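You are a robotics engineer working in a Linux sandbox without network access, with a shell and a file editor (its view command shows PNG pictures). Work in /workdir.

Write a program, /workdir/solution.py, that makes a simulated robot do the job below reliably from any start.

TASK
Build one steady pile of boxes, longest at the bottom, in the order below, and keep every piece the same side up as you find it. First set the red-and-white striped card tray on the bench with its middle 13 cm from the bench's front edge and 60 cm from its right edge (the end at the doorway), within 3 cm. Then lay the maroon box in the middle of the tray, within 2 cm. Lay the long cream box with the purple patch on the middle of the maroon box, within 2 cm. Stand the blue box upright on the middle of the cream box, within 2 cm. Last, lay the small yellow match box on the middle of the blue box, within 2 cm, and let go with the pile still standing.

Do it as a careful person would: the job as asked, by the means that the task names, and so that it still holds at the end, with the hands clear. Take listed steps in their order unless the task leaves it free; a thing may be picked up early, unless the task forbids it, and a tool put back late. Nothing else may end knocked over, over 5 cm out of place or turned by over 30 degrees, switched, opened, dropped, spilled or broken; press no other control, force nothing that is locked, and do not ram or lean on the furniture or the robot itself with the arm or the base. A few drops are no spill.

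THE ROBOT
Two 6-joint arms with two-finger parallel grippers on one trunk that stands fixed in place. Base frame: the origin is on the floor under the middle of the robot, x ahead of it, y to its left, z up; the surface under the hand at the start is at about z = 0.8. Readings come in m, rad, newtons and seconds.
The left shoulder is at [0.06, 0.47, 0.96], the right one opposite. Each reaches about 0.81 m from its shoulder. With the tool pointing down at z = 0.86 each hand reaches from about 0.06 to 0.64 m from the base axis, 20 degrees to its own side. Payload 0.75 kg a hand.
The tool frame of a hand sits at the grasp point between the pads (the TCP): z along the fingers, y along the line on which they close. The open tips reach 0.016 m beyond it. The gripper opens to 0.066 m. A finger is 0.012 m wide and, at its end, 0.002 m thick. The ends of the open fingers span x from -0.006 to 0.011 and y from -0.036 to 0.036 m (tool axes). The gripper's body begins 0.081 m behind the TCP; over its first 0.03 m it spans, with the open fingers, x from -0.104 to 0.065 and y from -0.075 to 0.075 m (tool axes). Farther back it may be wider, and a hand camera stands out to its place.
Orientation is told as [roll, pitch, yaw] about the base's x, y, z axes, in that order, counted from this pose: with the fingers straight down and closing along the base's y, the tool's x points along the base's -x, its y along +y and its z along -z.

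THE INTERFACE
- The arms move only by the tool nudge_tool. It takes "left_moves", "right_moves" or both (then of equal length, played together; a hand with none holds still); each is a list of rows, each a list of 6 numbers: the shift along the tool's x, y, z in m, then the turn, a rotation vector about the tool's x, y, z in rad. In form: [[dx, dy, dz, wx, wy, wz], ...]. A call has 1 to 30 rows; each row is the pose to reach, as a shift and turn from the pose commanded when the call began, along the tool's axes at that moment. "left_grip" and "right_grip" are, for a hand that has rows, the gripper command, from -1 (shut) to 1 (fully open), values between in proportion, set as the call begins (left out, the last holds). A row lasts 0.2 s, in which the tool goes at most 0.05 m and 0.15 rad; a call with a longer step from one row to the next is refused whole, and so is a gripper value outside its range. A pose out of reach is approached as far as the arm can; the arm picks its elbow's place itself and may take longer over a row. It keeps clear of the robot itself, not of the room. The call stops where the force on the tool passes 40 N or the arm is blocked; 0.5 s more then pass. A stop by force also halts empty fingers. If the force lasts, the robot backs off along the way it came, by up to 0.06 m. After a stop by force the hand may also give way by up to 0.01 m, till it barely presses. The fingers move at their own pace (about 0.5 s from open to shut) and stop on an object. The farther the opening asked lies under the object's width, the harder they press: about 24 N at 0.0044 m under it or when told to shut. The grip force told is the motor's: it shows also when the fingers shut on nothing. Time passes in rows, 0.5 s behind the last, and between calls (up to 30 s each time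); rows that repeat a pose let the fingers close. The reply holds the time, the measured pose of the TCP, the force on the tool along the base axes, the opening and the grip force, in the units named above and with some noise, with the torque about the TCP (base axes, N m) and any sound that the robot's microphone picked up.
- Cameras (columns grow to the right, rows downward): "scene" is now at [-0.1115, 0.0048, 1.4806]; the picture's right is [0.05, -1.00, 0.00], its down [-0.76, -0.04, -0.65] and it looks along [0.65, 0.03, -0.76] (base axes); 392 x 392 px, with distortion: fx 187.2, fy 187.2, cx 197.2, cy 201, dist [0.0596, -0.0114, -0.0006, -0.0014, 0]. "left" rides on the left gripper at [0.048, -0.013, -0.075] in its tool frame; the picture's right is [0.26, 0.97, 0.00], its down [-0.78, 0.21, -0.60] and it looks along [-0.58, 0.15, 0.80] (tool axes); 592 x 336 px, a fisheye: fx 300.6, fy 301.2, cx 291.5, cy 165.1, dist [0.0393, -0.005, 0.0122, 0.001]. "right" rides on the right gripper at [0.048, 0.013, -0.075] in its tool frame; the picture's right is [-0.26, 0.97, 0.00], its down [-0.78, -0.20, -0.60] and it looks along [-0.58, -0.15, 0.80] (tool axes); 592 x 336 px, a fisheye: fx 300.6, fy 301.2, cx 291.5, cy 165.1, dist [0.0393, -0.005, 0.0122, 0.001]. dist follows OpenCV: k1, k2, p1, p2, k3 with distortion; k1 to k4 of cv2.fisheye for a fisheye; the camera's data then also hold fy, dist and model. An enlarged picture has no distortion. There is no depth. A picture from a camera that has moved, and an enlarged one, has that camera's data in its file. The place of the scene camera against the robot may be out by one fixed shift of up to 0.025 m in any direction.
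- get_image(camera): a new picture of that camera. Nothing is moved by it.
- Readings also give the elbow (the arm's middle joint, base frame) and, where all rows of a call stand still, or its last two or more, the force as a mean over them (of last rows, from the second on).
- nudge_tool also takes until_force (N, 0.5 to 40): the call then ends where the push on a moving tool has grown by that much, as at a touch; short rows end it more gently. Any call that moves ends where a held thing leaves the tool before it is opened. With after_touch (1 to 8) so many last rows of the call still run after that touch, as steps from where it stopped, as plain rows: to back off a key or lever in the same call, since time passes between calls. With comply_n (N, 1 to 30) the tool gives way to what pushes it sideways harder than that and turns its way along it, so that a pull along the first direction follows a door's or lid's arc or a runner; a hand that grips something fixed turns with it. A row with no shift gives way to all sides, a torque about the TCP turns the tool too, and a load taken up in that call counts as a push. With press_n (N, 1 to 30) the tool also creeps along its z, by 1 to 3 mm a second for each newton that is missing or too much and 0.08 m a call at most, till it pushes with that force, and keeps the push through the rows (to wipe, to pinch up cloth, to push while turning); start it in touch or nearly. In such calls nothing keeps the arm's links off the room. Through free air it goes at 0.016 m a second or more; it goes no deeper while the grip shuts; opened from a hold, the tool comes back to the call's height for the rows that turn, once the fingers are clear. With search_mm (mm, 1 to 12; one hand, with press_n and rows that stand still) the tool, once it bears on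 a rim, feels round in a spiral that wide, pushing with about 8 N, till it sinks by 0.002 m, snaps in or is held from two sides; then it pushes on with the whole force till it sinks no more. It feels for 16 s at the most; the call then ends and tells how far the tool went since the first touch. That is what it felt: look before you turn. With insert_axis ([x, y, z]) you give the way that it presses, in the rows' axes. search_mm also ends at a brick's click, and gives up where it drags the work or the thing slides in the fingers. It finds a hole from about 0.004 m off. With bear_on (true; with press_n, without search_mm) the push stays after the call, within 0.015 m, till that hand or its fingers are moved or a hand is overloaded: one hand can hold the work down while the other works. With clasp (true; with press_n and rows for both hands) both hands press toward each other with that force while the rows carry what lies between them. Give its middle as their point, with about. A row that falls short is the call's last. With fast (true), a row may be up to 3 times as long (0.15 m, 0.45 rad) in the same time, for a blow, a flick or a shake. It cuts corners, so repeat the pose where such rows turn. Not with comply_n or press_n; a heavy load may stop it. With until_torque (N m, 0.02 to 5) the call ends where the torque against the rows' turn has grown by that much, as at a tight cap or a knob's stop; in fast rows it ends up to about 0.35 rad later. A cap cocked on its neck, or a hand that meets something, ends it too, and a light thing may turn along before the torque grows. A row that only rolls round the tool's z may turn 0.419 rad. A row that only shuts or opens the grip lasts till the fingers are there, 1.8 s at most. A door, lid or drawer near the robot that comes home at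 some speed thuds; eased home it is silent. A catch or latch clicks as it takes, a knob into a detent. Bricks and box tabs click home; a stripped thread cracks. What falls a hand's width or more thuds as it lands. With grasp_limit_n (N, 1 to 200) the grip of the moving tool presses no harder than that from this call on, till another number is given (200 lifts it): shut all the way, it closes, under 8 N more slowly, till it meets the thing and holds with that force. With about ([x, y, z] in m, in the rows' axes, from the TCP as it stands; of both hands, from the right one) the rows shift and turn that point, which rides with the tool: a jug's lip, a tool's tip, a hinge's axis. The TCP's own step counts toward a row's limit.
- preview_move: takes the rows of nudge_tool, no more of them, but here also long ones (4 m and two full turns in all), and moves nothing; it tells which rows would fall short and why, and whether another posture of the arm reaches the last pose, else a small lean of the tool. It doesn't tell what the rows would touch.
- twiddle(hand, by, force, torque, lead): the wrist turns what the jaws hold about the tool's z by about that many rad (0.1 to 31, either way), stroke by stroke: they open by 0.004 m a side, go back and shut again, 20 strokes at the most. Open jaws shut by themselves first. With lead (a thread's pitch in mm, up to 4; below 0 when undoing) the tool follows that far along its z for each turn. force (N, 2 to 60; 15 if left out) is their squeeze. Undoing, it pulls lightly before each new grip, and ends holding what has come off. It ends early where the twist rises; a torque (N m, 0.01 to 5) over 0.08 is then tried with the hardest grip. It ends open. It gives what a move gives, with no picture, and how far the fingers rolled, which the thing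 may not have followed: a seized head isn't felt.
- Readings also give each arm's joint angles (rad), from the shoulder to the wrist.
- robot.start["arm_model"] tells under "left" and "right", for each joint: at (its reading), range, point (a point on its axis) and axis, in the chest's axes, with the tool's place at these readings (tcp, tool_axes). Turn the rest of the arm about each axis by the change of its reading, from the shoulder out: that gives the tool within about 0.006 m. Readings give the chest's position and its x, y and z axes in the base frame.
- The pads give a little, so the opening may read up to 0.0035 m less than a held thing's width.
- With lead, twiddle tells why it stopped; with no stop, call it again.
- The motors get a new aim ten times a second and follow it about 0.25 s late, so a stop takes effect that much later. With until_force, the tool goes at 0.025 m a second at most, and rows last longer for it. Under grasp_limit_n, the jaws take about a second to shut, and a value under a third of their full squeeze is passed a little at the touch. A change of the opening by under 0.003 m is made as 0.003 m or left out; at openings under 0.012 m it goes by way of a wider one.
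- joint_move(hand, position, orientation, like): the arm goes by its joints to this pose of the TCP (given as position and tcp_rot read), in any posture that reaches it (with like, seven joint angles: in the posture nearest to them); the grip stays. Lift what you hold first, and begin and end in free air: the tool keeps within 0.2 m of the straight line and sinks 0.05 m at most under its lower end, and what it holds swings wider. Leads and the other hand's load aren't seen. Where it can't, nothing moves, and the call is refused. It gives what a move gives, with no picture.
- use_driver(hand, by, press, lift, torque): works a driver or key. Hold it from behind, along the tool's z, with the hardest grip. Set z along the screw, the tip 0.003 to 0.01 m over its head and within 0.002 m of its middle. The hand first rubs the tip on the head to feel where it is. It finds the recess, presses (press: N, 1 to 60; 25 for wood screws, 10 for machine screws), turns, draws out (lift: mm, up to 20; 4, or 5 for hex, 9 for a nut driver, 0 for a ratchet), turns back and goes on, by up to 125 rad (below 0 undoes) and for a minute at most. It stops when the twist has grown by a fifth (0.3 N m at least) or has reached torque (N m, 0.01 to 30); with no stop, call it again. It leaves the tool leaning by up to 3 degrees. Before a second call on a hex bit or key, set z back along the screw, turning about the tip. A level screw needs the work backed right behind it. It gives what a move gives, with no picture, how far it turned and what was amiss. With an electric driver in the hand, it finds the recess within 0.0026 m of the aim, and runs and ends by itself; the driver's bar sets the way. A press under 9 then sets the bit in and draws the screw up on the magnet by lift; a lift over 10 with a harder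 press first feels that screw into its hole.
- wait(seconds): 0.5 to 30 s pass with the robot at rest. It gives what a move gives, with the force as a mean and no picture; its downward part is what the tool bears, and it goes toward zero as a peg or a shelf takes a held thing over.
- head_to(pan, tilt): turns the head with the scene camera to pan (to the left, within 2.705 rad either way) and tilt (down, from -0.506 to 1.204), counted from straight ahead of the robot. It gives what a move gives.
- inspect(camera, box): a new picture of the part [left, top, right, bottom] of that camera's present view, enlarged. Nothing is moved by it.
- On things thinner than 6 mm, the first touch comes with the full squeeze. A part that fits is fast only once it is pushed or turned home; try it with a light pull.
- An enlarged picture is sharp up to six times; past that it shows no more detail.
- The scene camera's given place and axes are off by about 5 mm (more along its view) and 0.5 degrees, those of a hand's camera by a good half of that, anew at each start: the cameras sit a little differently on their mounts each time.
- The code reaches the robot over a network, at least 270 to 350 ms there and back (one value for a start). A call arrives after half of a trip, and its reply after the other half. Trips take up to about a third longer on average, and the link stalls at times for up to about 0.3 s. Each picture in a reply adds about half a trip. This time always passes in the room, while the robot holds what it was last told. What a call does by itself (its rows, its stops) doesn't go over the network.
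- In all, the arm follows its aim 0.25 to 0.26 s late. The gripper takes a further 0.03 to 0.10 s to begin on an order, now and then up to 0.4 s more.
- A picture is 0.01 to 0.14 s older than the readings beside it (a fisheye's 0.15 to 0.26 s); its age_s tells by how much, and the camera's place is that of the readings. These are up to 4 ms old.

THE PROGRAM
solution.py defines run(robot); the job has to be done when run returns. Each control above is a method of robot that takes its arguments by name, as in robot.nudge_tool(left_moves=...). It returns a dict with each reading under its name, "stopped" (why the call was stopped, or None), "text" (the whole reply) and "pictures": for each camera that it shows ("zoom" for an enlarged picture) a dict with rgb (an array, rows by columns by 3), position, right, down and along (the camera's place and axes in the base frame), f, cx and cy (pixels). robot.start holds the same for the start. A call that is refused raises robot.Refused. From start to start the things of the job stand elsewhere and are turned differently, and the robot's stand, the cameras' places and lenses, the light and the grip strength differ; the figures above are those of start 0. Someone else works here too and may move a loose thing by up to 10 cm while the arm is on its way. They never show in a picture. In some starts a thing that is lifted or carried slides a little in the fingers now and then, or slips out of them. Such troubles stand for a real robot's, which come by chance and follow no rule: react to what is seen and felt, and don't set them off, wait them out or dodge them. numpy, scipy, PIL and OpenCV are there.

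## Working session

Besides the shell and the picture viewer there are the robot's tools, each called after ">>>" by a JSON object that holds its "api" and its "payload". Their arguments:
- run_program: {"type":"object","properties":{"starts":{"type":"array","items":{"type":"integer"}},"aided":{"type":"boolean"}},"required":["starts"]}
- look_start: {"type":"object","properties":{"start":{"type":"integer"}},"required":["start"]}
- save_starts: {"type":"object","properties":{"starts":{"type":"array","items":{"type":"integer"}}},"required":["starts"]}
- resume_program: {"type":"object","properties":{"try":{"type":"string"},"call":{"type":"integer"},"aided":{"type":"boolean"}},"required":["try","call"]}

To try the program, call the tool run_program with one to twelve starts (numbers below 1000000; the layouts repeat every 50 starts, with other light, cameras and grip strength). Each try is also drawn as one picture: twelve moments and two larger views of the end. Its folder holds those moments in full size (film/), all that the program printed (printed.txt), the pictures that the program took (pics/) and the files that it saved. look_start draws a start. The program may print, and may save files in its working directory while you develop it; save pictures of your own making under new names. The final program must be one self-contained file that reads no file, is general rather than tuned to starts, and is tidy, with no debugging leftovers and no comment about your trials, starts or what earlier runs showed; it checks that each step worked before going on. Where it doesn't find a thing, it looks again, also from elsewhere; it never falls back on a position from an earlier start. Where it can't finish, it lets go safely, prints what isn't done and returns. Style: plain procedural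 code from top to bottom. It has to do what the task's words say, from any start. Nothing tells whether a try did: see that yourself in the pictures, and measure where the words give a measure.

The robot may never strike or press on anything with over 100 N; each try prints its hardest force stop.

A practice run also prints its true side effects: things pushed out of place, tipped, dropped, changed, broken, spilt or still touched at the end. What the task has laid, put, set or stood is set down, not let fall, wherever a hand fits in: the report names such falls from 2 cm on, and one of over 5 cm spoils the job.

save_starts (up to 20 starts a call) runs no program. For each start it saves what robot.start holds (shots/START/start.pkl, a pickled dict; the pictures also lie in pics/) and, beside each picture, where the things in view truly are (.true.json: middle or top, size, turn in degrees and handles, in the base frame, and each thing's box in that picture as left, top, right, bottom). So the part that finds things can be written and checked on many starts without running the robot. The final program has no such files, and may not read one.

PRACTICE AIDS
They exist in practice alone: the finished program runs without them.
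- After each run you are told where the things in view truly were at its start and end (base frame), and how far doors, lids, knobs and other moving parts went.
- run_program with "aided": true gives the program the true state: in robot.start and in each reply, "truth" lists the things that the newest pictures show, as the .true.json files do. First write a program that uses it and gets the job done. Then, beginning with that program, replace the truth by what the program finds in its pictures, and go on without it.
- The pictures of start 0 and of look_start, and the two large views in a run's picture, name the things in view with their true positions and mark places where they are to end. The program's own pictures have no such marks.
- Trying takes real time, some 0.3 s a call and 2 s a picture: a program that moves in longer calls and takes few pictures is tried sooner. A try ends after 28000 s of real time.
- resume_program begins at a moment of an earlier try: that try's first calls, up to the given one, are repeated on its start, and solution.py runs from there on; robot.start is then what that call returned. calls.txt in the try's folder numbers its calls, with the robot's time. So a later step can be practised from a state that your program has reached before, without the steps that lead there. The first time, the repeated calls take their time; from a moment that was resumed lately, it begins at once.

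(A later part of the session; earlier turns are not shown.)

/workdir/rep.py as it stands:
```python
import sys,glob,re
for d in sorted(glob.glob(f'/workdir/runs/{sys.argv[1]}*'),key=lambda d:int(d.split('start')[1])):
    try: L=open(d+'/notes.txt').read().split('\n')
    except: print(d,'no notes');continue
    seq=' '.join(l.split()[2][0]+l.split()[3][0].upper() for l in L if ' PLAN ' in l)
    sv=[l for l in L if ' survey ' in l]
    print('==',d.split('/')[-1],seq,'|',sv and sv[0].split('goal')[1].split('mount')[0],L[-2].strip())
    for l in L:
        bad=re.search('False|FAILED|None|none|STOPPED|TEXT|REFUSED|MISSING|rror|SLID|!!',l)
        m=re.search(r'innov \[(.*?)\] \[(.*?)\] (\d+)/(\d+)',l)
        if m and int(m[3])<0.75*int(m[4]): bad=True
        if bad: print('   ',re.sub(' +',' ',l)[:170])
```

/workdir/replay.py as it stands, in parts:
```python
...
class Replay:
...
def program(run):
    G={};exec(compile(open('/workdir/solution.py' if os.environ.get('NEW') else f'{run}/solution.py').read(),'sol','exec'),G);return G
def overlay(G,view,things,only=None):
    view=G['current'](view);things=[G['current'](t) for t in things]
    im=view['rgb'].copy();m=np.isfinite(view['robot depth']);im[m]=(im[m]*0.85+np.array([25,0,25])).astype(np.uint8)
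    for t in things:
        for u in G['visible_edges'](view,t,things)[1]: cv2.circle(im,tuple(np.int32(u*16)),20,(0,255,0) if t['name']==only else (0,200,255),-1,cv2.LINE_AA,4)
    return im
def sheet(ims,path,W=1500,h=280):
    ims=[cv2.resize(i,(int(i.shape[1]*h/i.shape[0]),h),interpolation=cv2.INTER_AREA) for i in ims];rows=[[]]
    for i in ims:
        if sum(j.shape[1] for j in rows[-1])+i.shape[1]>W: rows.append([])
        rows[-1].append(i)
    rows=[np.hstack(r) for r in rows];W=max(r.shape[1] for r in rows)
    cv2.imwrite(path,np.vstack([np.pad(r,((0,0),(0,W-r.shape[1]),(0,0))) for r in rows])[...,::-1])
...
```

>>> {"api": "run_program", "payload": {"starts": [72,73,74,75,76,77,78,79,100,101], "aided": true}}

```text
start 72: the program ran to its end; ended at 649 s after 386 calls; force stops 0; side effects: none; picture: runs/017_start72/film.png
truly, at the start (base frame, m): striped card tray middle [0.431, 0.275, 0.81], turned 0.0 degrees; bench front strip top [0.41, 0.03, 0.8], turned -90.0 degrees; maroon fuse box middle [0.481, -0.195, 0.82], turned -90.0 degrees; striped card tray top [0.431, 0.275, 0.802], turned 0.0 degrees; gasket shellac box middle [0.374, -0.229, 0.818], turned -90.0 degrees; blue spark plug box middle [0.396, -0.005, 0.844], turned -125.0 degrees; yellow match box middle [0.316, -0.01, 0.807], turned -131.0 degrees; black knurled idle screw middle [0.657, -0.18, 0.912], turned 168.0 degrees; teal solenoid coil middle [0.595, -0.252, 0.825], turned -125.0 degrees; thread tape spool middle [0.595, -0.14, 0.813], turned -80.0 degrees; hex key middle [0.575, -0.381, 0.807], turned -88.0 degrees; knurled coil nut middle [0.655, -0.31, 0.811], turned -90.0 degrees; green screwdriver middle [0.612, -0.466, 0.817], turned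 -107.0 degrees
truly, at the end (base frame, m): striped card tray middle [0.418, 0.001, 0.81], turned -90.0 degrees; bench front strip top [0.41, 0.03, 0.8], turned -90.0 degrees; maroon fuse box middle [0.42, 0.002, 0.824], turned -91.0 degrees; striped card tray top [0.418, 0.001, 0.802], turned -90.0 degrees; gasket shellac box middle [0.42, 0.004, 0.862], turned -91.0 degrees; blue spark plug box middle [0.42, 0.001, 0.924], turned -91.0 degrees; yellow match box middle [0.42, 0.001, 0.975], turned 164.0 degrees; hex key middle [0.575, -0.381, 0.807], turned -88.0 degrees; green screwdriver middle [0.612, -0.466, 0.817], turned -107.0 degrees; cotton waste wad middle [0.622, 0.508, 0.82]; teal solenoid coil middle [0.595, -0.252, 0.825], turned -125.0 degrees
The pile is built and the hands are clear.

start 73: the program ran to its end; ended at 535 s after 313 calls; force stops 0; side effects: none; picture: runs/017_start73/film.png
truly, at the start (base frame, m): striped card tray middle [0.446, 0.266, 0.81], turned 0.0 degrees; bench front strip top [0.46, 0.03, 0.8], turned -90.0 degrees; maroon fuse box middle [0.528, -0.282, 0.82], turned -90.0 degrees; striped card tray top [0.446, 0.266, 0.802], turned 0.0 degrees; gasket shellac box middle [0.38, -0.276, 0.818], turned -90.0 degrees; blue spark plug box middle [0.468, 0.08, 0.844], turned 28.0 degrees; yellow match box middle [0.354, -0.023, 0.807], turned -44.0 degrees; teal solenoid coil middle [0.645, -0.252, 0.825], turned -125.0 degrees; black knurled idle screw middle [0.707, -0.181, 0.912], turned 168.0 degrees; hex key middle [0.625, -0.381, 0.807], turned -88.0 degrees; thread tape spool middle [0.645, -0.14, 0.813], turned -80.0 degrees
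truly, at the end (base frame, m): striped card tray middle [0.46, 0.0, 0.81], turned -90.0 degrees; bench front strip top [0.46, 0.03, 0.8], turned -90.0 degrees; maroon fuse box middle [0.464, 0.003, 0.824], turned -90.0 degrees; striped card tray top [0.46, 0.0, 0.802], turned -90.0 degrees; gasket shellac box middle [0.463, 0.003, 0.862], turned -90.0 degrees; blue spark plug box middle [0.462, 0.004, 0.924], turned -75.0 degrees; yellow match box middle [0.463, 0.004, 0.975], turned 75.0 degrees; hex key middle [0.625, -0.381, 0.807], turned -88.0 degrees
truly, parts that move: probe rod slides from -85 (shut) to 0 (open) mm: -0 at the start, -0 to -0 on the way, -0 at the end
The pile is built and the hands are clear.

start 74: the program ran to its end; ended at 617 s after 407 calls; force stops 0; side effects: none; picture: runs/017_start74/film.png
truly, at the start (base frame, m): striped card tray middle [0.374, 0.214, 0.81], turned 0.0 degrees; bench front strip top [0.41, -0.02, 0.8], turned -90.0 degrees; maroon fuse box middle [0.431, -0.234, 0.82], turned -90.0 degrees; striped card tray top [0.374, 0.214, 0.802], turned 0.0 degrees; gasket shellac box middle [0.351, -0.277, 0.818], turned -90.0 degrees; blue spark plug box middle [0.435, 0.021, 0.844], turned -8.0 degrees; yellow match box middle [0.352, 0.108, 0.807], turned 175.0 degrees; black knurled idle screw middle [0.657, -0.231, 0.912], turned 168.0 degrees; thread tape spool middle [0.595, -0.19, 0.813], turned -80.0 degrees; teal solenoid coil middle [0.595, -0.302, 0.825], turned -125.0 degrees; hex key middle [0.575, -0.431, 0.807], turned -88.0 degrees; knurled coil nut middle [0.655, -0.36, 0.811], turned -90.0 degrees; black-lidded gas reducer middle [0.733, -0.218, 0.857], turned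 168.0 degrees; green screwdriver middle [0.612, -0.516, 0.817], turned -107.0 degrees; floral cloth middle [0.718, 0.128, 0.804], its own corners [[0.534, 0.334, 0.801], [0.549, -0.08, 0.801], [0.893, -0.08, 0.801], [0.877, 0.344, 0.801]], 84% lying open
truly, at the end (base frame, m): striped card tray middle [0.415, -0.05, 0.81], turned -90.0 degrees; bench front strip top [0.41, -0.02, 0.8], turned -90.0 degrees; maroon fuse box middle [0.417, -0.048, 0.824], turned -90.0 degrees; striped card tray top [0.415, -0.05, 0.802], turned -90.0 degrees; gasket shellac box middle [0.417, -0.047, 0.862], turned -90.0 degrees; blue spark plug box middle [0.418, -0.047, 0.924], turned 0.0 degrees; yellow match box middle [0.417, -0.047, 0.975], turned 179.0 degrees; hex key middle [0.575, -0.431, 0.807], turned -88.0 degrees; teal solenoid coil middle [0.595, -0.302, 0.825], turned -125.0 degrees; cotton waste wad middle [0.622, 0.458, 0.82]; green screwdriver middle [0.612, -0.516, 0.817], turned -107.0 degrees; black knurled idle screw middle [0.657, -0.231, 0.912], turned 168.0 degrees
The pile is built and the hands are clear.

start 75: the program ran to its end; ended at 697 s after 444 calls; force stops 0; side effects: none; picture: runs/017_start75/film.png
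truly, at the start (base frame, m): striped card tray middle [0.411, 0.322, 0.81], turned 0.0 degrees; bench front strip top [0.41, 0.03, 0.8], turned -90.0 degrees; maroon fuse box middle [0.406, -0.232, 0.82], turned -90.0 degrees; striped card tray top [0.411, 0.322, 0.802], turned 0.0 degrees; gasket shellac box middle [0.294, -0.223, 0.818], turned -90.0 degrees; blue spark plug box middle [0.465, -0.035, 0.844], turned 4.0 degrees; yellow match box middle [0.39, 0.017, 0.807], turned -15.0 degrees; teal solenoid coil middle [0.595, -0.252, 0.825], turned -125.0 degrees; hex key middle [0.575, -0.381, 0.807], turned -88.0 degrees; black knurled idle screw middle [0.657, -0.18, 0.912], turned 168.0 degrees; thread tape spool middle [0.595, -0.14, 0.813], turned -80.0 degrees; knurled coil nut middle [0.655, -0.31, 0.811], turned -90.0 degrees; green screwdriver middle [0.612, -0.466, 0.817], turned -107.0 degrees; black-lidded gas reducer middle [0.733, -0.167, 0.857], turned 168.0 degrees; 19 mm spanner middle [0.705, -0.437, 0.809], turned -87.0 degrees
truly, at the end (base frame, m): striped card tray middle [0.407, 0.001, 0.81], turned -90.0 degrees; bench front strip top [0.41, 0.03, 0.8], turned -90.0 degrees; maroon fuse box middle [0.408, 0.003, 0.824], turned -90.0 degrees; striped card tray top [0.407, 0.001, 0.802], turned -90.0 degrees; gasket shellac box middle [0.407, 0.004, 0.862], turned -90.0 degrees; blue spark plug box middle [0.409, 0.003, 0.924], turned -75.0 degrees; yellow match box middle [0.409, 0.003, 0.975], turned 180.0 degrees; hex key middle [0.575, -0.381, 0.807], turned -88.0 degrees; green screwdriver middle [0.612, -0.466, 0.817], turned -107.0 degrees; teal solenoid coil middle [0.595, -0.252, 0.825], turned -125.0 degrees; cotton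 waste wad middle [0.622, 0.508, 0.82]
The pile is built and the hands are clear.

start 76: the program ran to its end; ended at 585 s after 369 calls; force stops 0; side effects: none; picture: runs/017_start76/film.png
truly, at the start (base frame, m): striped card tray middle [0.429, 0.305, 0.81], turned 0.0 degrees; bench front strip top [0.41, 0.03, 0.8], turned -90.0 degrees; maroon fuse box middle [0.451, -0.277, 0.82], turned -90.0 degrees; striped card tray top [0.429, 0.305, 0.802], turned 0.0 degrees; gasket shellac box middle [0.297, -0.174, 0.818], turned -90.0 degrees; blue spark plug box middle [0.401, 0.096, 0.844], turned 48.0 degrees; yellow match box middle [0.342, -0.001, 0.807], turned -106.0 degrees; black knurled idle screw middle [0.657, -0.18, 0.912], turned 168.0 degrees; teal solenoid coil middle [0.595, -0.252, 0.825], turned -125.0 degrees; thread tape spool middle [0.595, -0.14, 0.813], turned -80.0 degrees; hex key middle [0.575, -0.381, 0.807], turned -88.0 degrees; knurled coil nut middle [0.655, -0.31, 0.811], turned -90.0 degrees; green screwdriver middle [0.612, -0.466, 0.817], turned -107.0 degrees; black-lidded gas reducer middle [0.733, -0.167, 0.857], turned 168.0 degrees
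truly, at the end (base frame, m): striped card tray middle [0.408, -0.003, 0.81], turned -90.0 degrees; bench front strip top [0.41, 0.03, 0.8], turned -90.0 degrees; maroon fuse box middle [0.41, -0.004, 0.824], turned -90.0 degrees; striped card tray top [0.408, -0.003, 0.802], turned -90.0 degrees; gasket shellac box middle [0.409, -0.004, 0.862], turned -90.0 degrees; blue spark plug box middle [0.409, -0.004, 0.924], turned 15.0 degrees; yellow match box middle [0.407, -0.003, 0.975], turned -14.0 degrees; hex key middle [0.575, -0.381, 0.807], turned -88.0 degrees; green screwdriver middle [0.612, -0.466, 0.817], turned -107.0 degrees
truly, parts that move: probe rod slides from -85 (shut) to 0 (open) mm: -0 at the start, -0 to -0 on the way, -0 at the end; vice jaw slides from 0 (shut) to 80 (open) mm: 0 at the start, 0 to 0 on the way, 0 at the end
The pile is built and the hands are clear.

start 77: the program ran to its end; ended at 575 s after 351 calls; force stops 0; side effects: shellac box was dropped, not set down; picture: runs/017_start77/film.png
truly, at the start (base frame, m): striped card tray middle [0.487, 0.271, 0.81], turned 0.0 degrees; bench front strip top [0.46, 0.03, 0.8], turned -90.0 degrees; maroon fuse box middle [0.446, -0.25, 0.82], turned -90.0 degrees; striped card tray top [0.487, 0.271, 0.802], turned 0.0 degrees; gasket shellac box middle [0.376, -0.175, 0.818], turned -90.0 degrees; blue spark plug box middle [0.489, 0.103, 0.844], turned -98.0 degrees; yellow match box middle [0.363, 0.172, 0.807], turned -74.0 degrees; black knurled idle screw middle [0.707, -0.181, 0.912], turned 168.0 degrees; thread tape spool middle [0.645, -0.14, 0.813], turned -80.0 degrees
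truly, at the end (base frame, m): striped card tray middle [0.46, 0.0, 0.81], turned -90.0 degrees; bench front strip top [0.46, 0.03, 0.8], turned -90.0 degrees; maroon fuse box middle [0.461, 0.002, 0.824], turned -90.0 degrees; striped card tray top [0.46, 0.0, 0.802], turned -90.0 degrees; gasket shellac box middle [0.409, -0.11, 0.835], turned -89.0 degrees; blue spark plug box middle [0.461, 0.457, 0.844], turned -120.0 degrees; yellow match box middle [0.363, 0.172, 0.807], turned -74.0 degrees; hex key middle [0.625, -0.381, 0.807], turned -88.0 degrees
truly, parts that move: probe rod slides from -85 (shut) to 0 (open) mm: -0 at the start, -0 to -0 on the way, -0 at the end
Stopped because the cream piece is still not in its place after 18 moves. Not in the pile: cream, blue, yellow.

start 78: the program ran to its end; ended at 749 s after 426 calls; force stops 0; side effects: none; picture: runs/017_start78/film.png
truly, at the start (base frame, m): striped card tray middle [0.397, 0.354, 0.81], turned 0.0 degrees; bench front strip top [0.41, 0.03, 0.8], turned -90.0 degrees; maroon fuse box middle [0.438, -0.229, 0.82], turned -90.0 degrees; striped card tray top [0.397, 0.354, 0.802], turned 0.0 degrees; gasket shellac box middle [0.298, -0.237, 0.818], turned -90.0 degrees; blue spark plug box middle [0.495, 0.05, 0.844], turned -103.0 degrees; yellow match box middle [0.368, 0.089, 0.807], turned -175.0 degrees; black knurled idle screw middle [0.657, -0.181, 0.912], turned 168.0 degrees; thread tape spool middle [0.595, -0.14, 0.813], turned -80.0 degrees; teal solenoid coil middle [0.595, -0.252, 0.825], turned -125.0 degrees; hex key middle [0.575, -0.381, 0.807], turned -88.0 degrees; floral cloth middle [0.718, 0.178, 0.804], its own corners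 [[0.534, 0.384, 0.801], [0.549, -0.03, 0.801], [0.893, -0.03, 0.801], [0.877, 0.394, 0.801]], 84% lying open; knurled coil nut middle [0.655, -0.31, 0.811], turned -90.0 degrees
truly, at the end (base frame, m): striped card tray middle [0.41, 0.002, 0.81], turned -90.0 degrees; bench front strip top [0.41, 0.03, 0.8], turned -90.0 degrees; maroon fuse box middle [0.412, 0.004, 0.824], turned -90.0 degrees; striped card tray top [0.41, 0.002, 0.802], turned -90.0 degrees; gasket shellac box middle [0.412, 0.004, 0.862], turned -90.0 degrees; blue spark plug box middle [0.413, 0.004, 0.924], turned -179.0 degrees; yellow match box middle [0.412, 0.003, 0.975], turned 106.0 degrees; hex key middle [0.575, -0.381, 0.807], turned -88.0 degrees; green screwdriver middle [0.612, -0.466, 0.817], turned -107.0 degrees; teal solenoid coil middle [0.595, -0.252, 0.825], turned -125.0 degrees; cotton waste wad middle [0.622, 0.508, 0.82]
truly, parts that move: probe rod slides from -85 (shut) to 0 (open) mm: -0 at the start, -0 to -0 on the way, -0 at the end; vice jaw slides from 0 (shut) to 80 (open) mm: 0 at the start, 0 to 0 on the way, 0 at the end; vice screw bar turns from 0 (shut) to 200 (open) degrees: 0 at the start, 0 to 0 on the way, 0 at the end; red test key slides from 0 (shut) to 4 (open) mm: -0 at the start, -0 to -0 on the way, -0 at the end
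The pile is built and the hands are clear.

start 79: the program ran to its end; ended at 554 s after 352 calls; force stops 0; side effects: none; picture: runs/017_start79/film.png
truly, at the start (base frame, m): striped card tray middle [0.429, 0.227, 0.81], turned 0.0 degrees; bench front strip top [0.41, -0.02, 0.8], turned -90.0 degrees; maroon fuse box middle [0.471, -0.243, 0.82], turned -90.0 degrees; striped card tray top [0.429, 0.227, 0.802], turned 0.0 degrees; gasket shellac box middle [0.293, -0.24, 0.818], turned -90.0 degrees; blue spark plug box middle [0.425, -0.066, 0.844], turned -83.0 degrees; yellow match box middle [0.372, 0.052, 0.807], turned 43.0 degrees; black knurled idle screw middle [0.657, -0.23, 0.912], turned 168.0 degrees; thread tape spool middle [0.595, -0.19, 0.813], turned -80.0 degrees; teal solenoid coil middle [0.595, -0.302, 0.825], turned -125.0 degrees
truly, at the end (base frame, m): striped card tray middle [0.409, -0.053, 0.81], turned -90.0 degrees; bench front strip top [0.41, -0.02, 0.8], turned -90.0 degrees; maroon fuse box middle [0.41, -0.052, 0.824], turned -90.0 degrees; striped card tray top [0.409, -0.053, 0.802], turned -90.0 degrees; gasket shellac box middle [0.411, -0.051, 0.862], turned -90.0 degrees; blue spark plug box middle [0.413, -0.051, 0.924], turned 0.0 degrees; yellow match box middle [0.414, -0.052, 0.975], turned -76.0 degrees; hex key middle [0.575, -0.431, 0.807], turned -88.0 degrees; teal solenoid coil middle [0.595, -0.302, 0.825], turned -125.0 degrees; cotton waste wad middle [0.622, 0.458, 0.82]; green screwdriver middle [0.612, -0.516, 0.817], turned -107.0 degrees; black knurled idle screw middle [0.657, -0.23, 0.912], turned 168.0 degrees
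The pile is built and the hands are clear.

start 100: the program ran to its end; ended at 718 s after 435 calls; force stops 0; side effects: none; picture: runs/017_start100/film.png
truly, at the start (base frame, m): striped card tray middle [0.397, 0.333, 0.81], turned 0.0 degrees; bench front strip top [0.41, 0.03, 0.8], turned -90.0 degrees; maroon fuse box middle [0.45, -0.202, 0.82], turned -90.0 degrees; striped card tray top [0.397, 0.333, 0.802], turned 0.0 degrees; gasket shellac box middle [0.361, -0.189, 0.818], turned -90.0 degrees; blue spark plug box middle [0.42, 0.089, 0.844], turned 85.0 degrees; yellow match box middle [0.343, 0.064, 0.807], turned -18.0 degrees; black knurled idle screw middle [0.657, -0.181, 0.912], turned 168.0 degrees; teal solenoid coil middle [0.595, -0.252, 0.825], turned -125.0 degrees; thread tape spool middle [0.595, -0.14, 0.813], turned -80.0 degrees; hex key middle [0.575, -0.381, 0.807], turned -88.0 degrees; knurled coil nut middle [0.655, -0.31, 0.811], turned -90.0 degrees; black-lidded gas reducer middle [0.733, -0.168, 0.857], turned 168.0 degrees; green screwdriver middle [0.612, -0.466, 0.817], turned -107.0 degrees
truly, at the end (base frame, m): striped card tray middle [0.409, 0.001, 0.81], turned -90.0 degrees; bench front strip top [0.41, 0.03, 0.8], turned -90.0 degrees; maroon fuse box middle [0.41, 0.001, 0.824], turned -90.0 degrees; striped card tray top [0.409, 0.001, 0.802], turned -90.0 degrees; gasket shellac box middle [0.41, 0.002, 0.862], turned -90.0 degrees; blue spark plug box middle [0.41, 0.001, 0.924], turned 1.0 degrees; yellow match box middle [0.41, 0.002, 0.975], turned -74.0 degrees; hex key middle [0.575, -0.381, 0.807], turned -88.0 degrees; green screwdriver middle [0.612, -0.466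, 0.817], turned -107.0 degrees; cotton waste wad middle [0.622, 0.508, 0.82]
truly, parts that move: vice jaw slides from 0 (shut) to 80 (open) mm: 0 at the start, 0 to 0 on the way, 0 at the end; probe rod slides from -85 (shut) to 0 (open) mm: -0 at the start, -0 to -0 on the way, -0 at the end; red test key slides from 0 (shut) to 4 (open) mm: -0 at the start, -0 to -0 on the way, -0 at the end; tester mains switch turns from -22 (shut) to 22 (open) degrees: -22 at the start, -22 to -22 on the way, -22 at the end
The pile is built and the hands are clear.

start 101: the program ran to its end; ended at 562 s after 361 calls; force stops 0; side effects: none; picture: runs/017_start101/film.png
truly, at the start (base frame, m): striped card tray middle [0.388, 0.345, 0.81], turned 0.0 degrees; bench front strip top [0.41, 0.03, 0.8], turned -90.0 degrees; maroon fuse box middle [0.487, -0.245, 0.82], turned -90.0 degrees; striped card tray top [0.388, 0.345, 0.802], turned 0.0 degrees; gasket shellac box middle [0.345, -0.301, 0.818], turned -90.0 degrees; blue spark plug box middle [0.46, 0.011, 0.844], turned 0.0 degrees; yellow match box middle [0.366, 0.015, 0.807], turned 35.0 degrees; thread tape spool middle [0.595, -0.14, 0.813], turned -80.0 degrees; black knurled idle screw middle [0.657, -0.181, 0.912], turned 168.0 degrees; teal solenoid coil middle [0.595, -0.252, 0.825], turned -125.0 degrees; hex key middle [0.575, -0.381, 0.807], turned -88.0 degrees; floral cloth middle [0.718, 0.178, 0.804], its own corners [[0.534, 0.384, 0.801], [0.549, -0.03, 0.801], [0.893, -0.03, 0.801], [0.877, 0.394, 0.801]], 84% lying open
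truly, at the end (base frame, m): striped card tray middle [0.407, 0.003, 0.81], turned -90.0 degrees; bench front strip top [0.41, 0.03, 0.8], turned -90.0 degrees; maroon fuse box middle [0.407, 0.003, 0.824], turned -90.0 degrees; striped card tray top [0.407, 0.003, 0.802], turned -90.0 degrees; gasket shellac box middle [0.406, 0.004, 0.862], turned -90.0 degrees; blue spark plug box middle [0.407, 0.003, 0.924], turned 15.0 degrees; yellow match box middle [0.408, 0.003, 0.975], turned 75.0 degrees; hex key middle [0.575, -0.381, 0.807], turned -88.0 degrees; teal solenoid coil middle [0.595, -0.252, 0.825], turned -125.0 degrees; green screwdriver middle [0.612, -0.466, 0.817], turned -107.0 degrees; cotton waste wad middle [0.622, 0.508, 0.82]; black knurled idle screw middle [0.657, -0.181, 0.912], turned 168.0 degrees
truly, parts that move: probe rod slides from -85 (shut) to 0 (open) mm: -0 at the start, -0 to -0 on the way, -0 at the end; vice jaw slides from 0 (shut) to 80 (open) mm: 0 at the start, 0 to 0 on the way, 0 at the end
The pile is built and the hands are clear.
```

```bash
cd /workdir && python3 rep.py 017 | grep -v '!! seat' | cut -c1-170; sed -n '/INJECT drop cream/,$p' runs/017_start77/notes.txt | grep -v 'seen [tby]' | cut -c1-170 | head -30
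```

```text
== 017_start72 bR yR tL mR mR cR bR bR yR |  [417.   -6.1 800. ] yaw -0.2  386 cpu 50 clock 644.9
    165 !! INJECT drop maroon [452.5 -97.5 868.5]
    167 set_down False
    167 set_down False
    187 !! fallen maroon [454. -97.3 839.4] yaw 88.9 tilt 1.4 | err [ 8. -8.3 -1.6] yaw -1.1 truetilt 0 74/75 c1.00 [-0.02 0.01 1. ]
    285 !! INJECT slide blue [ 449.9 -317.5 893.1]
    287 set_down False
    287 set_down False
== 017_start73 bL yR tL mR cR bL yR |  [463.2  -8.  800. ] yaw 0.0  313 cpu 39 clock 531.2
    161 !! INJECT slide maroon [ 521.6 -254.9 835.7]
    204 !! INJECT slide cream [ 396. -246. 833.4]
== 017_start74 bR yL yR tL mR mR cR bR bR yR |  [398.5 -54.  800. ] yaw 0.0  407 cpu 55 clock 614.1
     83 sight FAILED left innov [-1.1 0.8 -0.6] [ 0. -0.1 0. ] 19/70 c0.04
     84 pick_up False width 0.066
    189 STOPPED stopped in row 9 (right hand): the held thing left the tool; the commanded pose is now the measured one
    189 TEXT ['stopped in row 9 (right hand): the held thing left the tool; the commanded pose is now the measured one']
    189 !! INJECT drop maroon [ 409.2 -129. 869.4]
    191 set_down False
    191 set_down False
    211 !! fallen maroon [ 422.2 -171.8 835.4] yaw 77.6 tilt 13.7 | err [-10.8 -4.8 -0.6] yaw -0.4 truetilt 14 93/94 c1.00 [-0.01 -0.24 0.97]
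    312 STOPPED stopped in row 9 (right hand): the held thing left the tool; the commanded pose is now the measured one
    312 TEXT ['stopped in row 9 (right hand): the held thing left the tool; the commanded pose is now the measured one']
    312 !! INJECT slide blue [ 434.2 -460.2 898.5]
    314 set_down False
    314 set_down False
== 017_start75 bR yR tL tL mR cR bR bR yR yR yR yR |  [409.4 -16.2 800. ] yaw -0.5  444 cpu 63 clock 693.8
    131 !! INJECT slide tray [417.4 276.5 822.9]
    133 set_down False
    133 set_down False
    275 !! INJECT drop blue [412.9 -74.5 954.7]
    277 set_down False
    277 set_down False
    296 !! fallen blue [ 416.5 -136.7 835.6] yaw 88.8 tilt 108.4 | err [ 1.5 -14.7 -0.4] yaw -1.2 truetilt 109 75/75 c0.91 [-0.02 -0.95 -0.32]
    357 !! INJECT drop yellow [ 419.5 -135.2 895.4]
    359 set_down False
    359 set_down False
    380 !! fallen yellow [ 419.9 -131.1 817.9] yaw -145.8 tilt 90.0 | err [ -3.1 -10.1 0.9] yaw 0.2 truetilt 40 27/35 c0.68 [-0.56 0.83 -0. ]
    387 sight FAILED right innov [-0.5 1.1 -0.5] [ 0.1 0. -0.1] 12/29 c0.76
    387 pick_up False width 0.0657
    404 !! fallen yellow [ 423.6 -136. 817.1] yaw 34.0 tilt 40.0 | err [ 0.6 -15. 0.1] yaw 0.0 truetilt 40 36/36 c0.84 [ 0.36 -0.53 0.77]
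== 017_start76 bL bL yR tL mR cR cL bL yR |  [424.3   0.  800. ] yaw 0.0  369 cpu 47 clock 581.8
     42 sight FAILED left innov [-1.1 0.4 0.6] [-0.2 -0.2 -0. ] 9/69 c0.19
     43 pick_up False width 0.066
    182 !! INJECT slide maroon [ 463. -255.7 836.3]
    230 !! INJECT slide cream [ 313.9 -170.3 838.5]
    232 set_down False
    232 set_down False
== 017_start77 bL tL tL mR cR cR cR cR cR cR cR cR cR cR cR cR cR cR cR |  [452.4   8.  800. ] yaw 0.0  351 cpu 51 clock 572.5
     89 !! INJECT drop tray [471.6 100.4 844.8]
     91 set_down False
     91 set_down False
    193 !! INJECT drop cream [402.2 -97.5 887. ]
    195 set_down False
    195 set_down False
    210 sight FAILED right innov [0.4 0.4 0.3] [ 0. -0.1 -0. ] 19/50 c0.68
    210 pick_up False width 0.0658
    221 sight FAILED right innov [-0.1 0.2 0.2] [-0. -0. -0.1] 19/49 c0.70
    221 pick_up False width 0.0658
    232 sight FAILED right innov [-0.3 0.3 0.5] [-0. 0. -0.1] 18/43 c0.76
    232 pick_up False width 0.0658
    243 sight FAILED right innov [0. 0.1 0.3] [ 0. 0. -0.1] 21/53 c0.70
    243 pick_up False width 0.0658
    254 sight FAILED right innov [-0.3 0.4 0.5] [-0. 0. -0.1] 21/42 c0.75
    254 pick_up False width 0.0658
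    265 sight FAILED right innov [0.3 0.5 0.5] [-0. 0.1 -0.1] 16/48 c0.76
    265 pick_up False width 0.0658
    276 sight FAILED right innov [-0. 0.5 0.1] [ 0. 0. -0.1] 22/54 c0.69
    276 pick_up False width 0.0658
    287 sight FAILED right innov [-0.2 0.3 0.5] [-0. 0. -0.1] 19/43 c0.75
    287 pick_up False width 0.0658
    298 sight FAILED right innov [0.2 0.6 0.4] [-0. -0. -0.1] 19/44 c0.74
    298 pick_up False width 0.0658
    309 sight FAILED right innov [0.4 0.4 0.3] [ 0. -0. -0.] 19/48 c0.70
    309 pick_up False width 0.0658
    320 sight FAILED right innov [-0.2 0.1 0.7] [-0. -0. -0.1] 20/42 c0.75
    320 pick_up False width 0.0658
    331 sight FAILED right innov [0.4 0.6 0.2] [-0. 0. -0.] 19/45 c0.79
    331 pick_up False width 0.0658
    345 sight FAILED right innov [2.4 0.1 0.5] [0.1 0.2 0.2] 22/60 c0.69
    345 pick_up False width 0.0658
== 017_start78 bL yL tL mR mR mR mR mR mR mR cR cR bL yL |  [406.4 -10.2 800. ] yaw -0.5  426 cpu 55 clock 745.6
    162 !! INJECT slide maroon [ 434.2 -238.2 838.1]
    165 STOPPED stopped in row 7 (right hand): the held thing left the tool; the commanded pose is now the measured one
    165 TEXT ['stopped in row 7 (right hand): the held thing left the tool; the commanded pose is now the measured one']
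    165 set_down False
    165 set_down False
    179 sight FAILED right innov [0.7 0.5 0.3] [-0.1 0. -0. ] 35/72 c0.87
    179 pick_up False width 0.066
    190 sight FAILED right innov [-3.7 0.9 -1.6] [-0.1 0.6 0.6] 27/73 c0.88
    190 pick_up False width 0.066
    200 still_there maroon False
    200 pick_up False width 0.066
    210 still_there maroon False
    210 pick_up False width 0.066
    220 still_there maroon False
    220 pick_up False width 0.066
    287 !! INJECT slide cream [ 296.9 -245. 840.9]
    289 set_down False
    289 set_down False
== 017_start79 bR yL tL mR mR cR bR yL |  [402.7 -50.4 800. ] yaw -0.9  352 cpu 43 clock 551.0
    171 !! INJECT slide maroon [ 462.2 -243.8 844.7]
    173 set_down False
    173 set_down False
    237 !! INJECT slide cream [ 285.7 -237.5 837.3]
== 017_start100 bL bL yL tL tL mR cR bL bL yL yL |  [422.7   0.  800. ] yaw 0.0  435 cpu 56 clock 715.0
     49 lift False
    153 !! INJECT slide tray [417.1 316.8 826.4]
    155 set_down False
    155 set_down False
    298 !! INJECT drop blue [427.4 78.6 955. ]
    300 set_down False
    300 set_down False
    317 !! fallen blue [428.2 127.3 834.4] yaw 89.4 tilt 105.6 | err [16.2 -1.7 -0.6] yaw -0.6 truetilt 107 60/60 c0.99 [ 0.01 0.96 -0.27]
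    376 !! INJECT drop yellow [422.1 77.3 969.2]
    378 set_down False
    378 set_down False
== 017_start101 bL bL yR tL mR cR bL yR |  [408.4  -7.9 800. ] yaw 0.5  361 cpu 44 clock 558.9
     43 sight FAILED left innov [-0.2 -0.9 1. ] [ 0.3 -0.1 -0.1] 10/55 c0.01
     44 pick_up False width 0.066
    201 !! INJECT slide maroon [ 490.5 -252.1 837.3]
    245 !! INJECT slide cream [ 352.5 -292.1 831.3]
193 !! INJECT drop cream [402.2 -97.5 887. ]
195  set_down False
195  set_down False
206    seen cream [ 416.1 -103.2  818. ] yaw 78.1 tilt 0.0 | err [  7.1   6.8 -17. ] yaw -12.9 truetilt 16 53/57 c1.00
206    seen maroon [453.6  10.4 823.5] yaw 89.7 tilt 0.0 | err [-7.4  8.4 -0.5] yaw -0.3 truetilt 0 69/72 c0.87
206 PLAN cream right cost 2.3 lean 30 head 78>90 reach 0.432>0.553 bend 0.44>0.76 open 0.054 to [453.6  10.4 861.5] 
209   still_there cream True
210   sight FAILED right innov [0.4 0.4 0.3] [ 0.  -0.1 -0. ] 19/50 c0.68
210  pick_up False width 0.0658
217    seen cream [ 416.4 -103.2  818. ] yaw 76.9 tilt 0.0 | err [  7.4   6.8 -17. ] yaw -14.1 truetilt 16 53/57 c1.00
217    seen maroon [453.6  10.4 823.5] yaw 89.7 tilt 0.0 | err [-7.4  8.4 -0.5] yaw -0.3 truetilt 0 70/72 c0.88
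217 PLAN cream right cost 4.3 lean 30 head 77>90 reach 0.430>0.553 bend 0.43>0.76 open 0.054 to [453.6  10.4 861.5] 
220   still_there cream True
221   sight FAILED right innov [-0.1  0.2  0.2] [-0.  -0.  -0.1] 19/49 c0.70
221  pick_up False width 0.0658
228    seen cream [ 416.4 -103.3  818. ] yaw 76.8 tilt 0.0 | err [  7.4   6.7 -17. ] yaw -14.2 truetilt 16 53/57 c1.00
228    seen maroon [453.6  10.4 823.5] yaw 89.7 tilt 0.0 | err [-7.4  8.4 -0.5] yaw -0.3 truetilt 0 70/72 c0.88
228 PLAN cream right cost 5.3 lean 30 head 77>90 reach 0.414>0.540 bend 0.42>0.74 open 0.041 to [453.6  10.4 861.5] 
231   still_there cream True
232   sight FAILED right innov [-0.3  0.3  0.5] [-0.   0.  -0.1] 18/43 c0.76
232  pick_up False width 0.0658
239    seen cream [ 416.4 -103.3  818. ] yaw 76.8 tilt 0.0 | err [  7.4   6.7 -17. ] yaw -14.2 truetilt 16 53/57 c1.00
239    seen maroon [453.7  10.4 823.5] yaw 89.7 tilt 0.0 | err [-7.3  8.4 -0.5] yaw -0.3 truetilt 0 70/72 c0.87
239 PLAN cream right cost 6.3 lean 30 head 77>90 reach 0.430>0.553 bend 0.43>0.76 open 0.054 to [453.7  10.4 861.5] 
242   still_there cream True
243   sight FAILED right innov [0.  0.1 0.3] [ 0.   0.  -0.1] 21/53 c0.70
243  pick_up False width 0.0658
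250    seen cream [ 416.4 -103.3  818. ] yaw 76.8 tilt 0.0 | err [  7.4   6.7 -17. ] yaw -14.2 truetilt 16 53/57 c1.00
250    seen maroon [453.6  10.4 823.5] yaw 89.7 tilt 0.0 | err [-7.4  8.4 -0.5] yaw -0.3 truetilt 0 70/72 c0.88
250 PLAN cream right cost 7.3 lean 30 head 77>90 reach 0.414>0.540 bend 0.42>0.74 open 0.041 to [453.6  10.4 861.5] 
```

```bash
cd /workdir && sed -n '/INJECT slide maroon/,/PLAN cream/p' runs/017_start78/notes.txt | grep -v 'seen [tbyc]' | cut -c1-150 | head -36; cat > t27.py <<'EOF'
import sys,glob,numpy as np
from replay import *
run=glob.glob(f'/workdir/runs/{sys.argv[1]}*')[0];a,b=map(int,sys.argv[2].split('-'));name=sys.argv[3]
G=program(run);r=Replay(run,b);ims=[]
fs=G['fit_standing']
def fit_standing(job,views,t,*k):
    f=fs(job,views,t,*k)
    if a<=r.k<=b and t['name']==name and sys._getframe(1).f_code.co_name=='fit_closely':
        l=G['fit_leaning'](job,views[0],f)
        for x in(f,l):
            print(r.k,G['show'](x),x and G['fitstr'](x),x and '%.2f'%x['merit'])
            if x: ims.append(overlay(G,views[0],G['others_than'](job,name)+[x],name))
    return f
G['fit_standing']=fit_standing
try: G['run'](r)
except Done: pass
sheet(ims[:4],'/workdir/v/%s.png'%sys.argv[4],h=370)
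EOF
python3 t27.py 017_start77 196-217 cream a & python3 t27.py 017_start78 166-187 maroon b; wait; python3 -c "
import cv2,numpy as np
a,b=cv2.imread('/workdir/v/a.png'),cv2.imread('/workdir/v/b.png');w=min(a.shape[1],b.shape[1]);cv2.imwrite('/workdir/v/a.png',np.vstack([a[:,:w],b[:,:w]]))"
```

```text
162 !! INJECT slide maroon [ 434.2 -238.2  838.1]
165 STOPPED stopped in row 7 (right hand): the held thing left the tool; the commanded pose is now the measured one
165 TEXT ['stopped in row 7 (right hand): the held thing left the tool; the commanded pose is now the measured one']
165  set_down False
165  set_down False
175    seen maroon [ 428.2 -168.1  820. ] yaw 89.4 tilt 0.0 | err [-4.8 20.9 -0. ] yaw -0.6 truetilt 0 61/72 c0.75
175 PLAN maroon right cost 1.8 lean 20 head 89>90 reach 0.440>0.528 bend 0.66>0.78 open 0.066 to [405.9  -8.5 823.5] 
178   still_there maroon True
179   sight FAILED right innov [0.7 0.5 0.3] [-0.1  0.  -0. ] 35/72 c0.87
179  pick_up False width 0.066
186    seen maroon [ 428.4 -168.   820. ] yaw 89.0 tilt 0.0 | err [-4.6 21.  -0. ] yaw -1.0 truetilt 0 61/72 c0.75
186 PLAN maroon right cost 3.2 lean 40 head 89>90 reach 0.405>0.480 bend 0.35>0.39 open 0.066 to [405.9  -8.5 823.5] 
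189   still_there maroon True
190   sight FAILED right innov [-3.7  0.9 -1.6] [-0.1  0.6  0.6] 27/73 c0.88
190  pick_up False width 0.066
197    seen maroon [ 428.4 -168.   820. ] yaw 89.0 tilt 0.0 | err [-4.6 21.  -0. ] yaw -1.0 truetilt 0 61/72 c0.75
197 PLAN maroon right cost 3.8 lean 20 head 89>90 reach 0.440>0.528 bend 0.66>0.78 open 0.066 to [405.8  -8.5 823.5] 
200   still_there maroon False
200  pick_up False width 0.066
207    seen maroon [ 428.4 -168.1  820. ] yaw 88.9 tilt 0.0 | err [-4.6 20.9 -0. ] yaw -1.1 truetilt 0 61/72 c0.75
207 PLAN maroon right cost 5.2 lean 20 head 89>90 reach 0.429>0.513 bend 0.67>0.76 open 0.064 to [405.9  -8.5 823.5] 
210   still_there maroon False
210  pick_up False width 0.066
217    seen maroon [ 428.2 -167.9  820. ] yaw 89.5 tilt 0.0 | err [-4.8 21.1 -0. ] yaw -0.5 truetilt 0 62/72 c0.75
217 PLAN maroon right cost 5.2 lean 40 head 89>90 reach 0.406>0.480 bend 0.36>0.39 open 0.066 to [405.9  -8.5 823.5] 
220   still_there maroon False
220  pick_up False width 0.066
232    seen maroon [ 427.9 -200.1  820. ] yaw 89.3 tilt 0.0 | err [ -5.1 -11.1  -0. ] yaw -0.7 truetilt 0 78/79 c1.00
232 PLAN maroon right cost 3.2 lean 40 head 89>90 reach 0.393>0.480 bend 0.37>0.39 open 0.066 to [405.9  -8.5 823.5] 
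235   still_there maroon True
236   sight  right innov [-4.   0.6 -2. ] [-0.2  0.7  0.6] 67/73 c1.00
237   settle True [ 0.6  0.2 -1.1] 0.2
238   sight  right innov [-0.5  0.6 -0.2] [0.  0.1 0.1] 63/63 c1.00
239   settle True [-0.1 -0.2 -0.4] 0.2
240   settle True [-0.5  1.5  0.9] 0.3
242   seat ('[ 0.3  0.1 -0.5]', array([ 0.1,  0.3, -0.1]), '47/51 c0.00')
174 maroon [ 428.2 -168.1  820. ] yaw 89.4 tilt 0.0 | err [-4.8 20.9 -0. ] yaw -0.6 truetilt 0 61/72 c0.75 1.12
174 maroon [ 428.2 -200.1  819.9] yaw 89.5 tilt 0.8 | err [ -4.8 -11.1  -0.1] yaw -0.5 truetilt 0 79/80 c1.00 1.38
185 maroon [ 428.4 -168.   820. ] yaw 89.0 tilt 0.0 | err [-4.6 21.  -0. ] yaw -1.0 truetilt 0 61/72 c0.75 1.13
185 maroon [ 428.3 -200.1  819.8] yaw 89.4 tilt 0.8 | err [ -4.7 -11.1  -0.2] yaw -0.6 truetilt 0 78/79 c1.00 1.38
203 cream [ 416.1 -103.2  818. ] yaw 78.1 tilt 0.0 | err [  7.1   6.8 -17. ] yaw -12.9 truetilt 16 53/57 c1.00 1.30
203 cream [ 397.3 -101.1  840.2] yaw 76.6 tilt 2.5 | err [-11.7   8.9   5.2] yaw -14.4 truetilt 16 62/70 c0.99 1.22
214 cream [ 416.4 -103.2  818. ] yaw 76.9 tilt 0.0 | err [  7.4   6.8 -17. ] yaw -14.1 truetilt 16 53/57 c1.00 1.30
214 cream [ 402.5 -103.6  833.2] yaw 91.5 tilt 16.3 | err [-6.5  6.4 -1.8] yaw 0.5 truetilt 16 71/72 c0.99 1.31
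```

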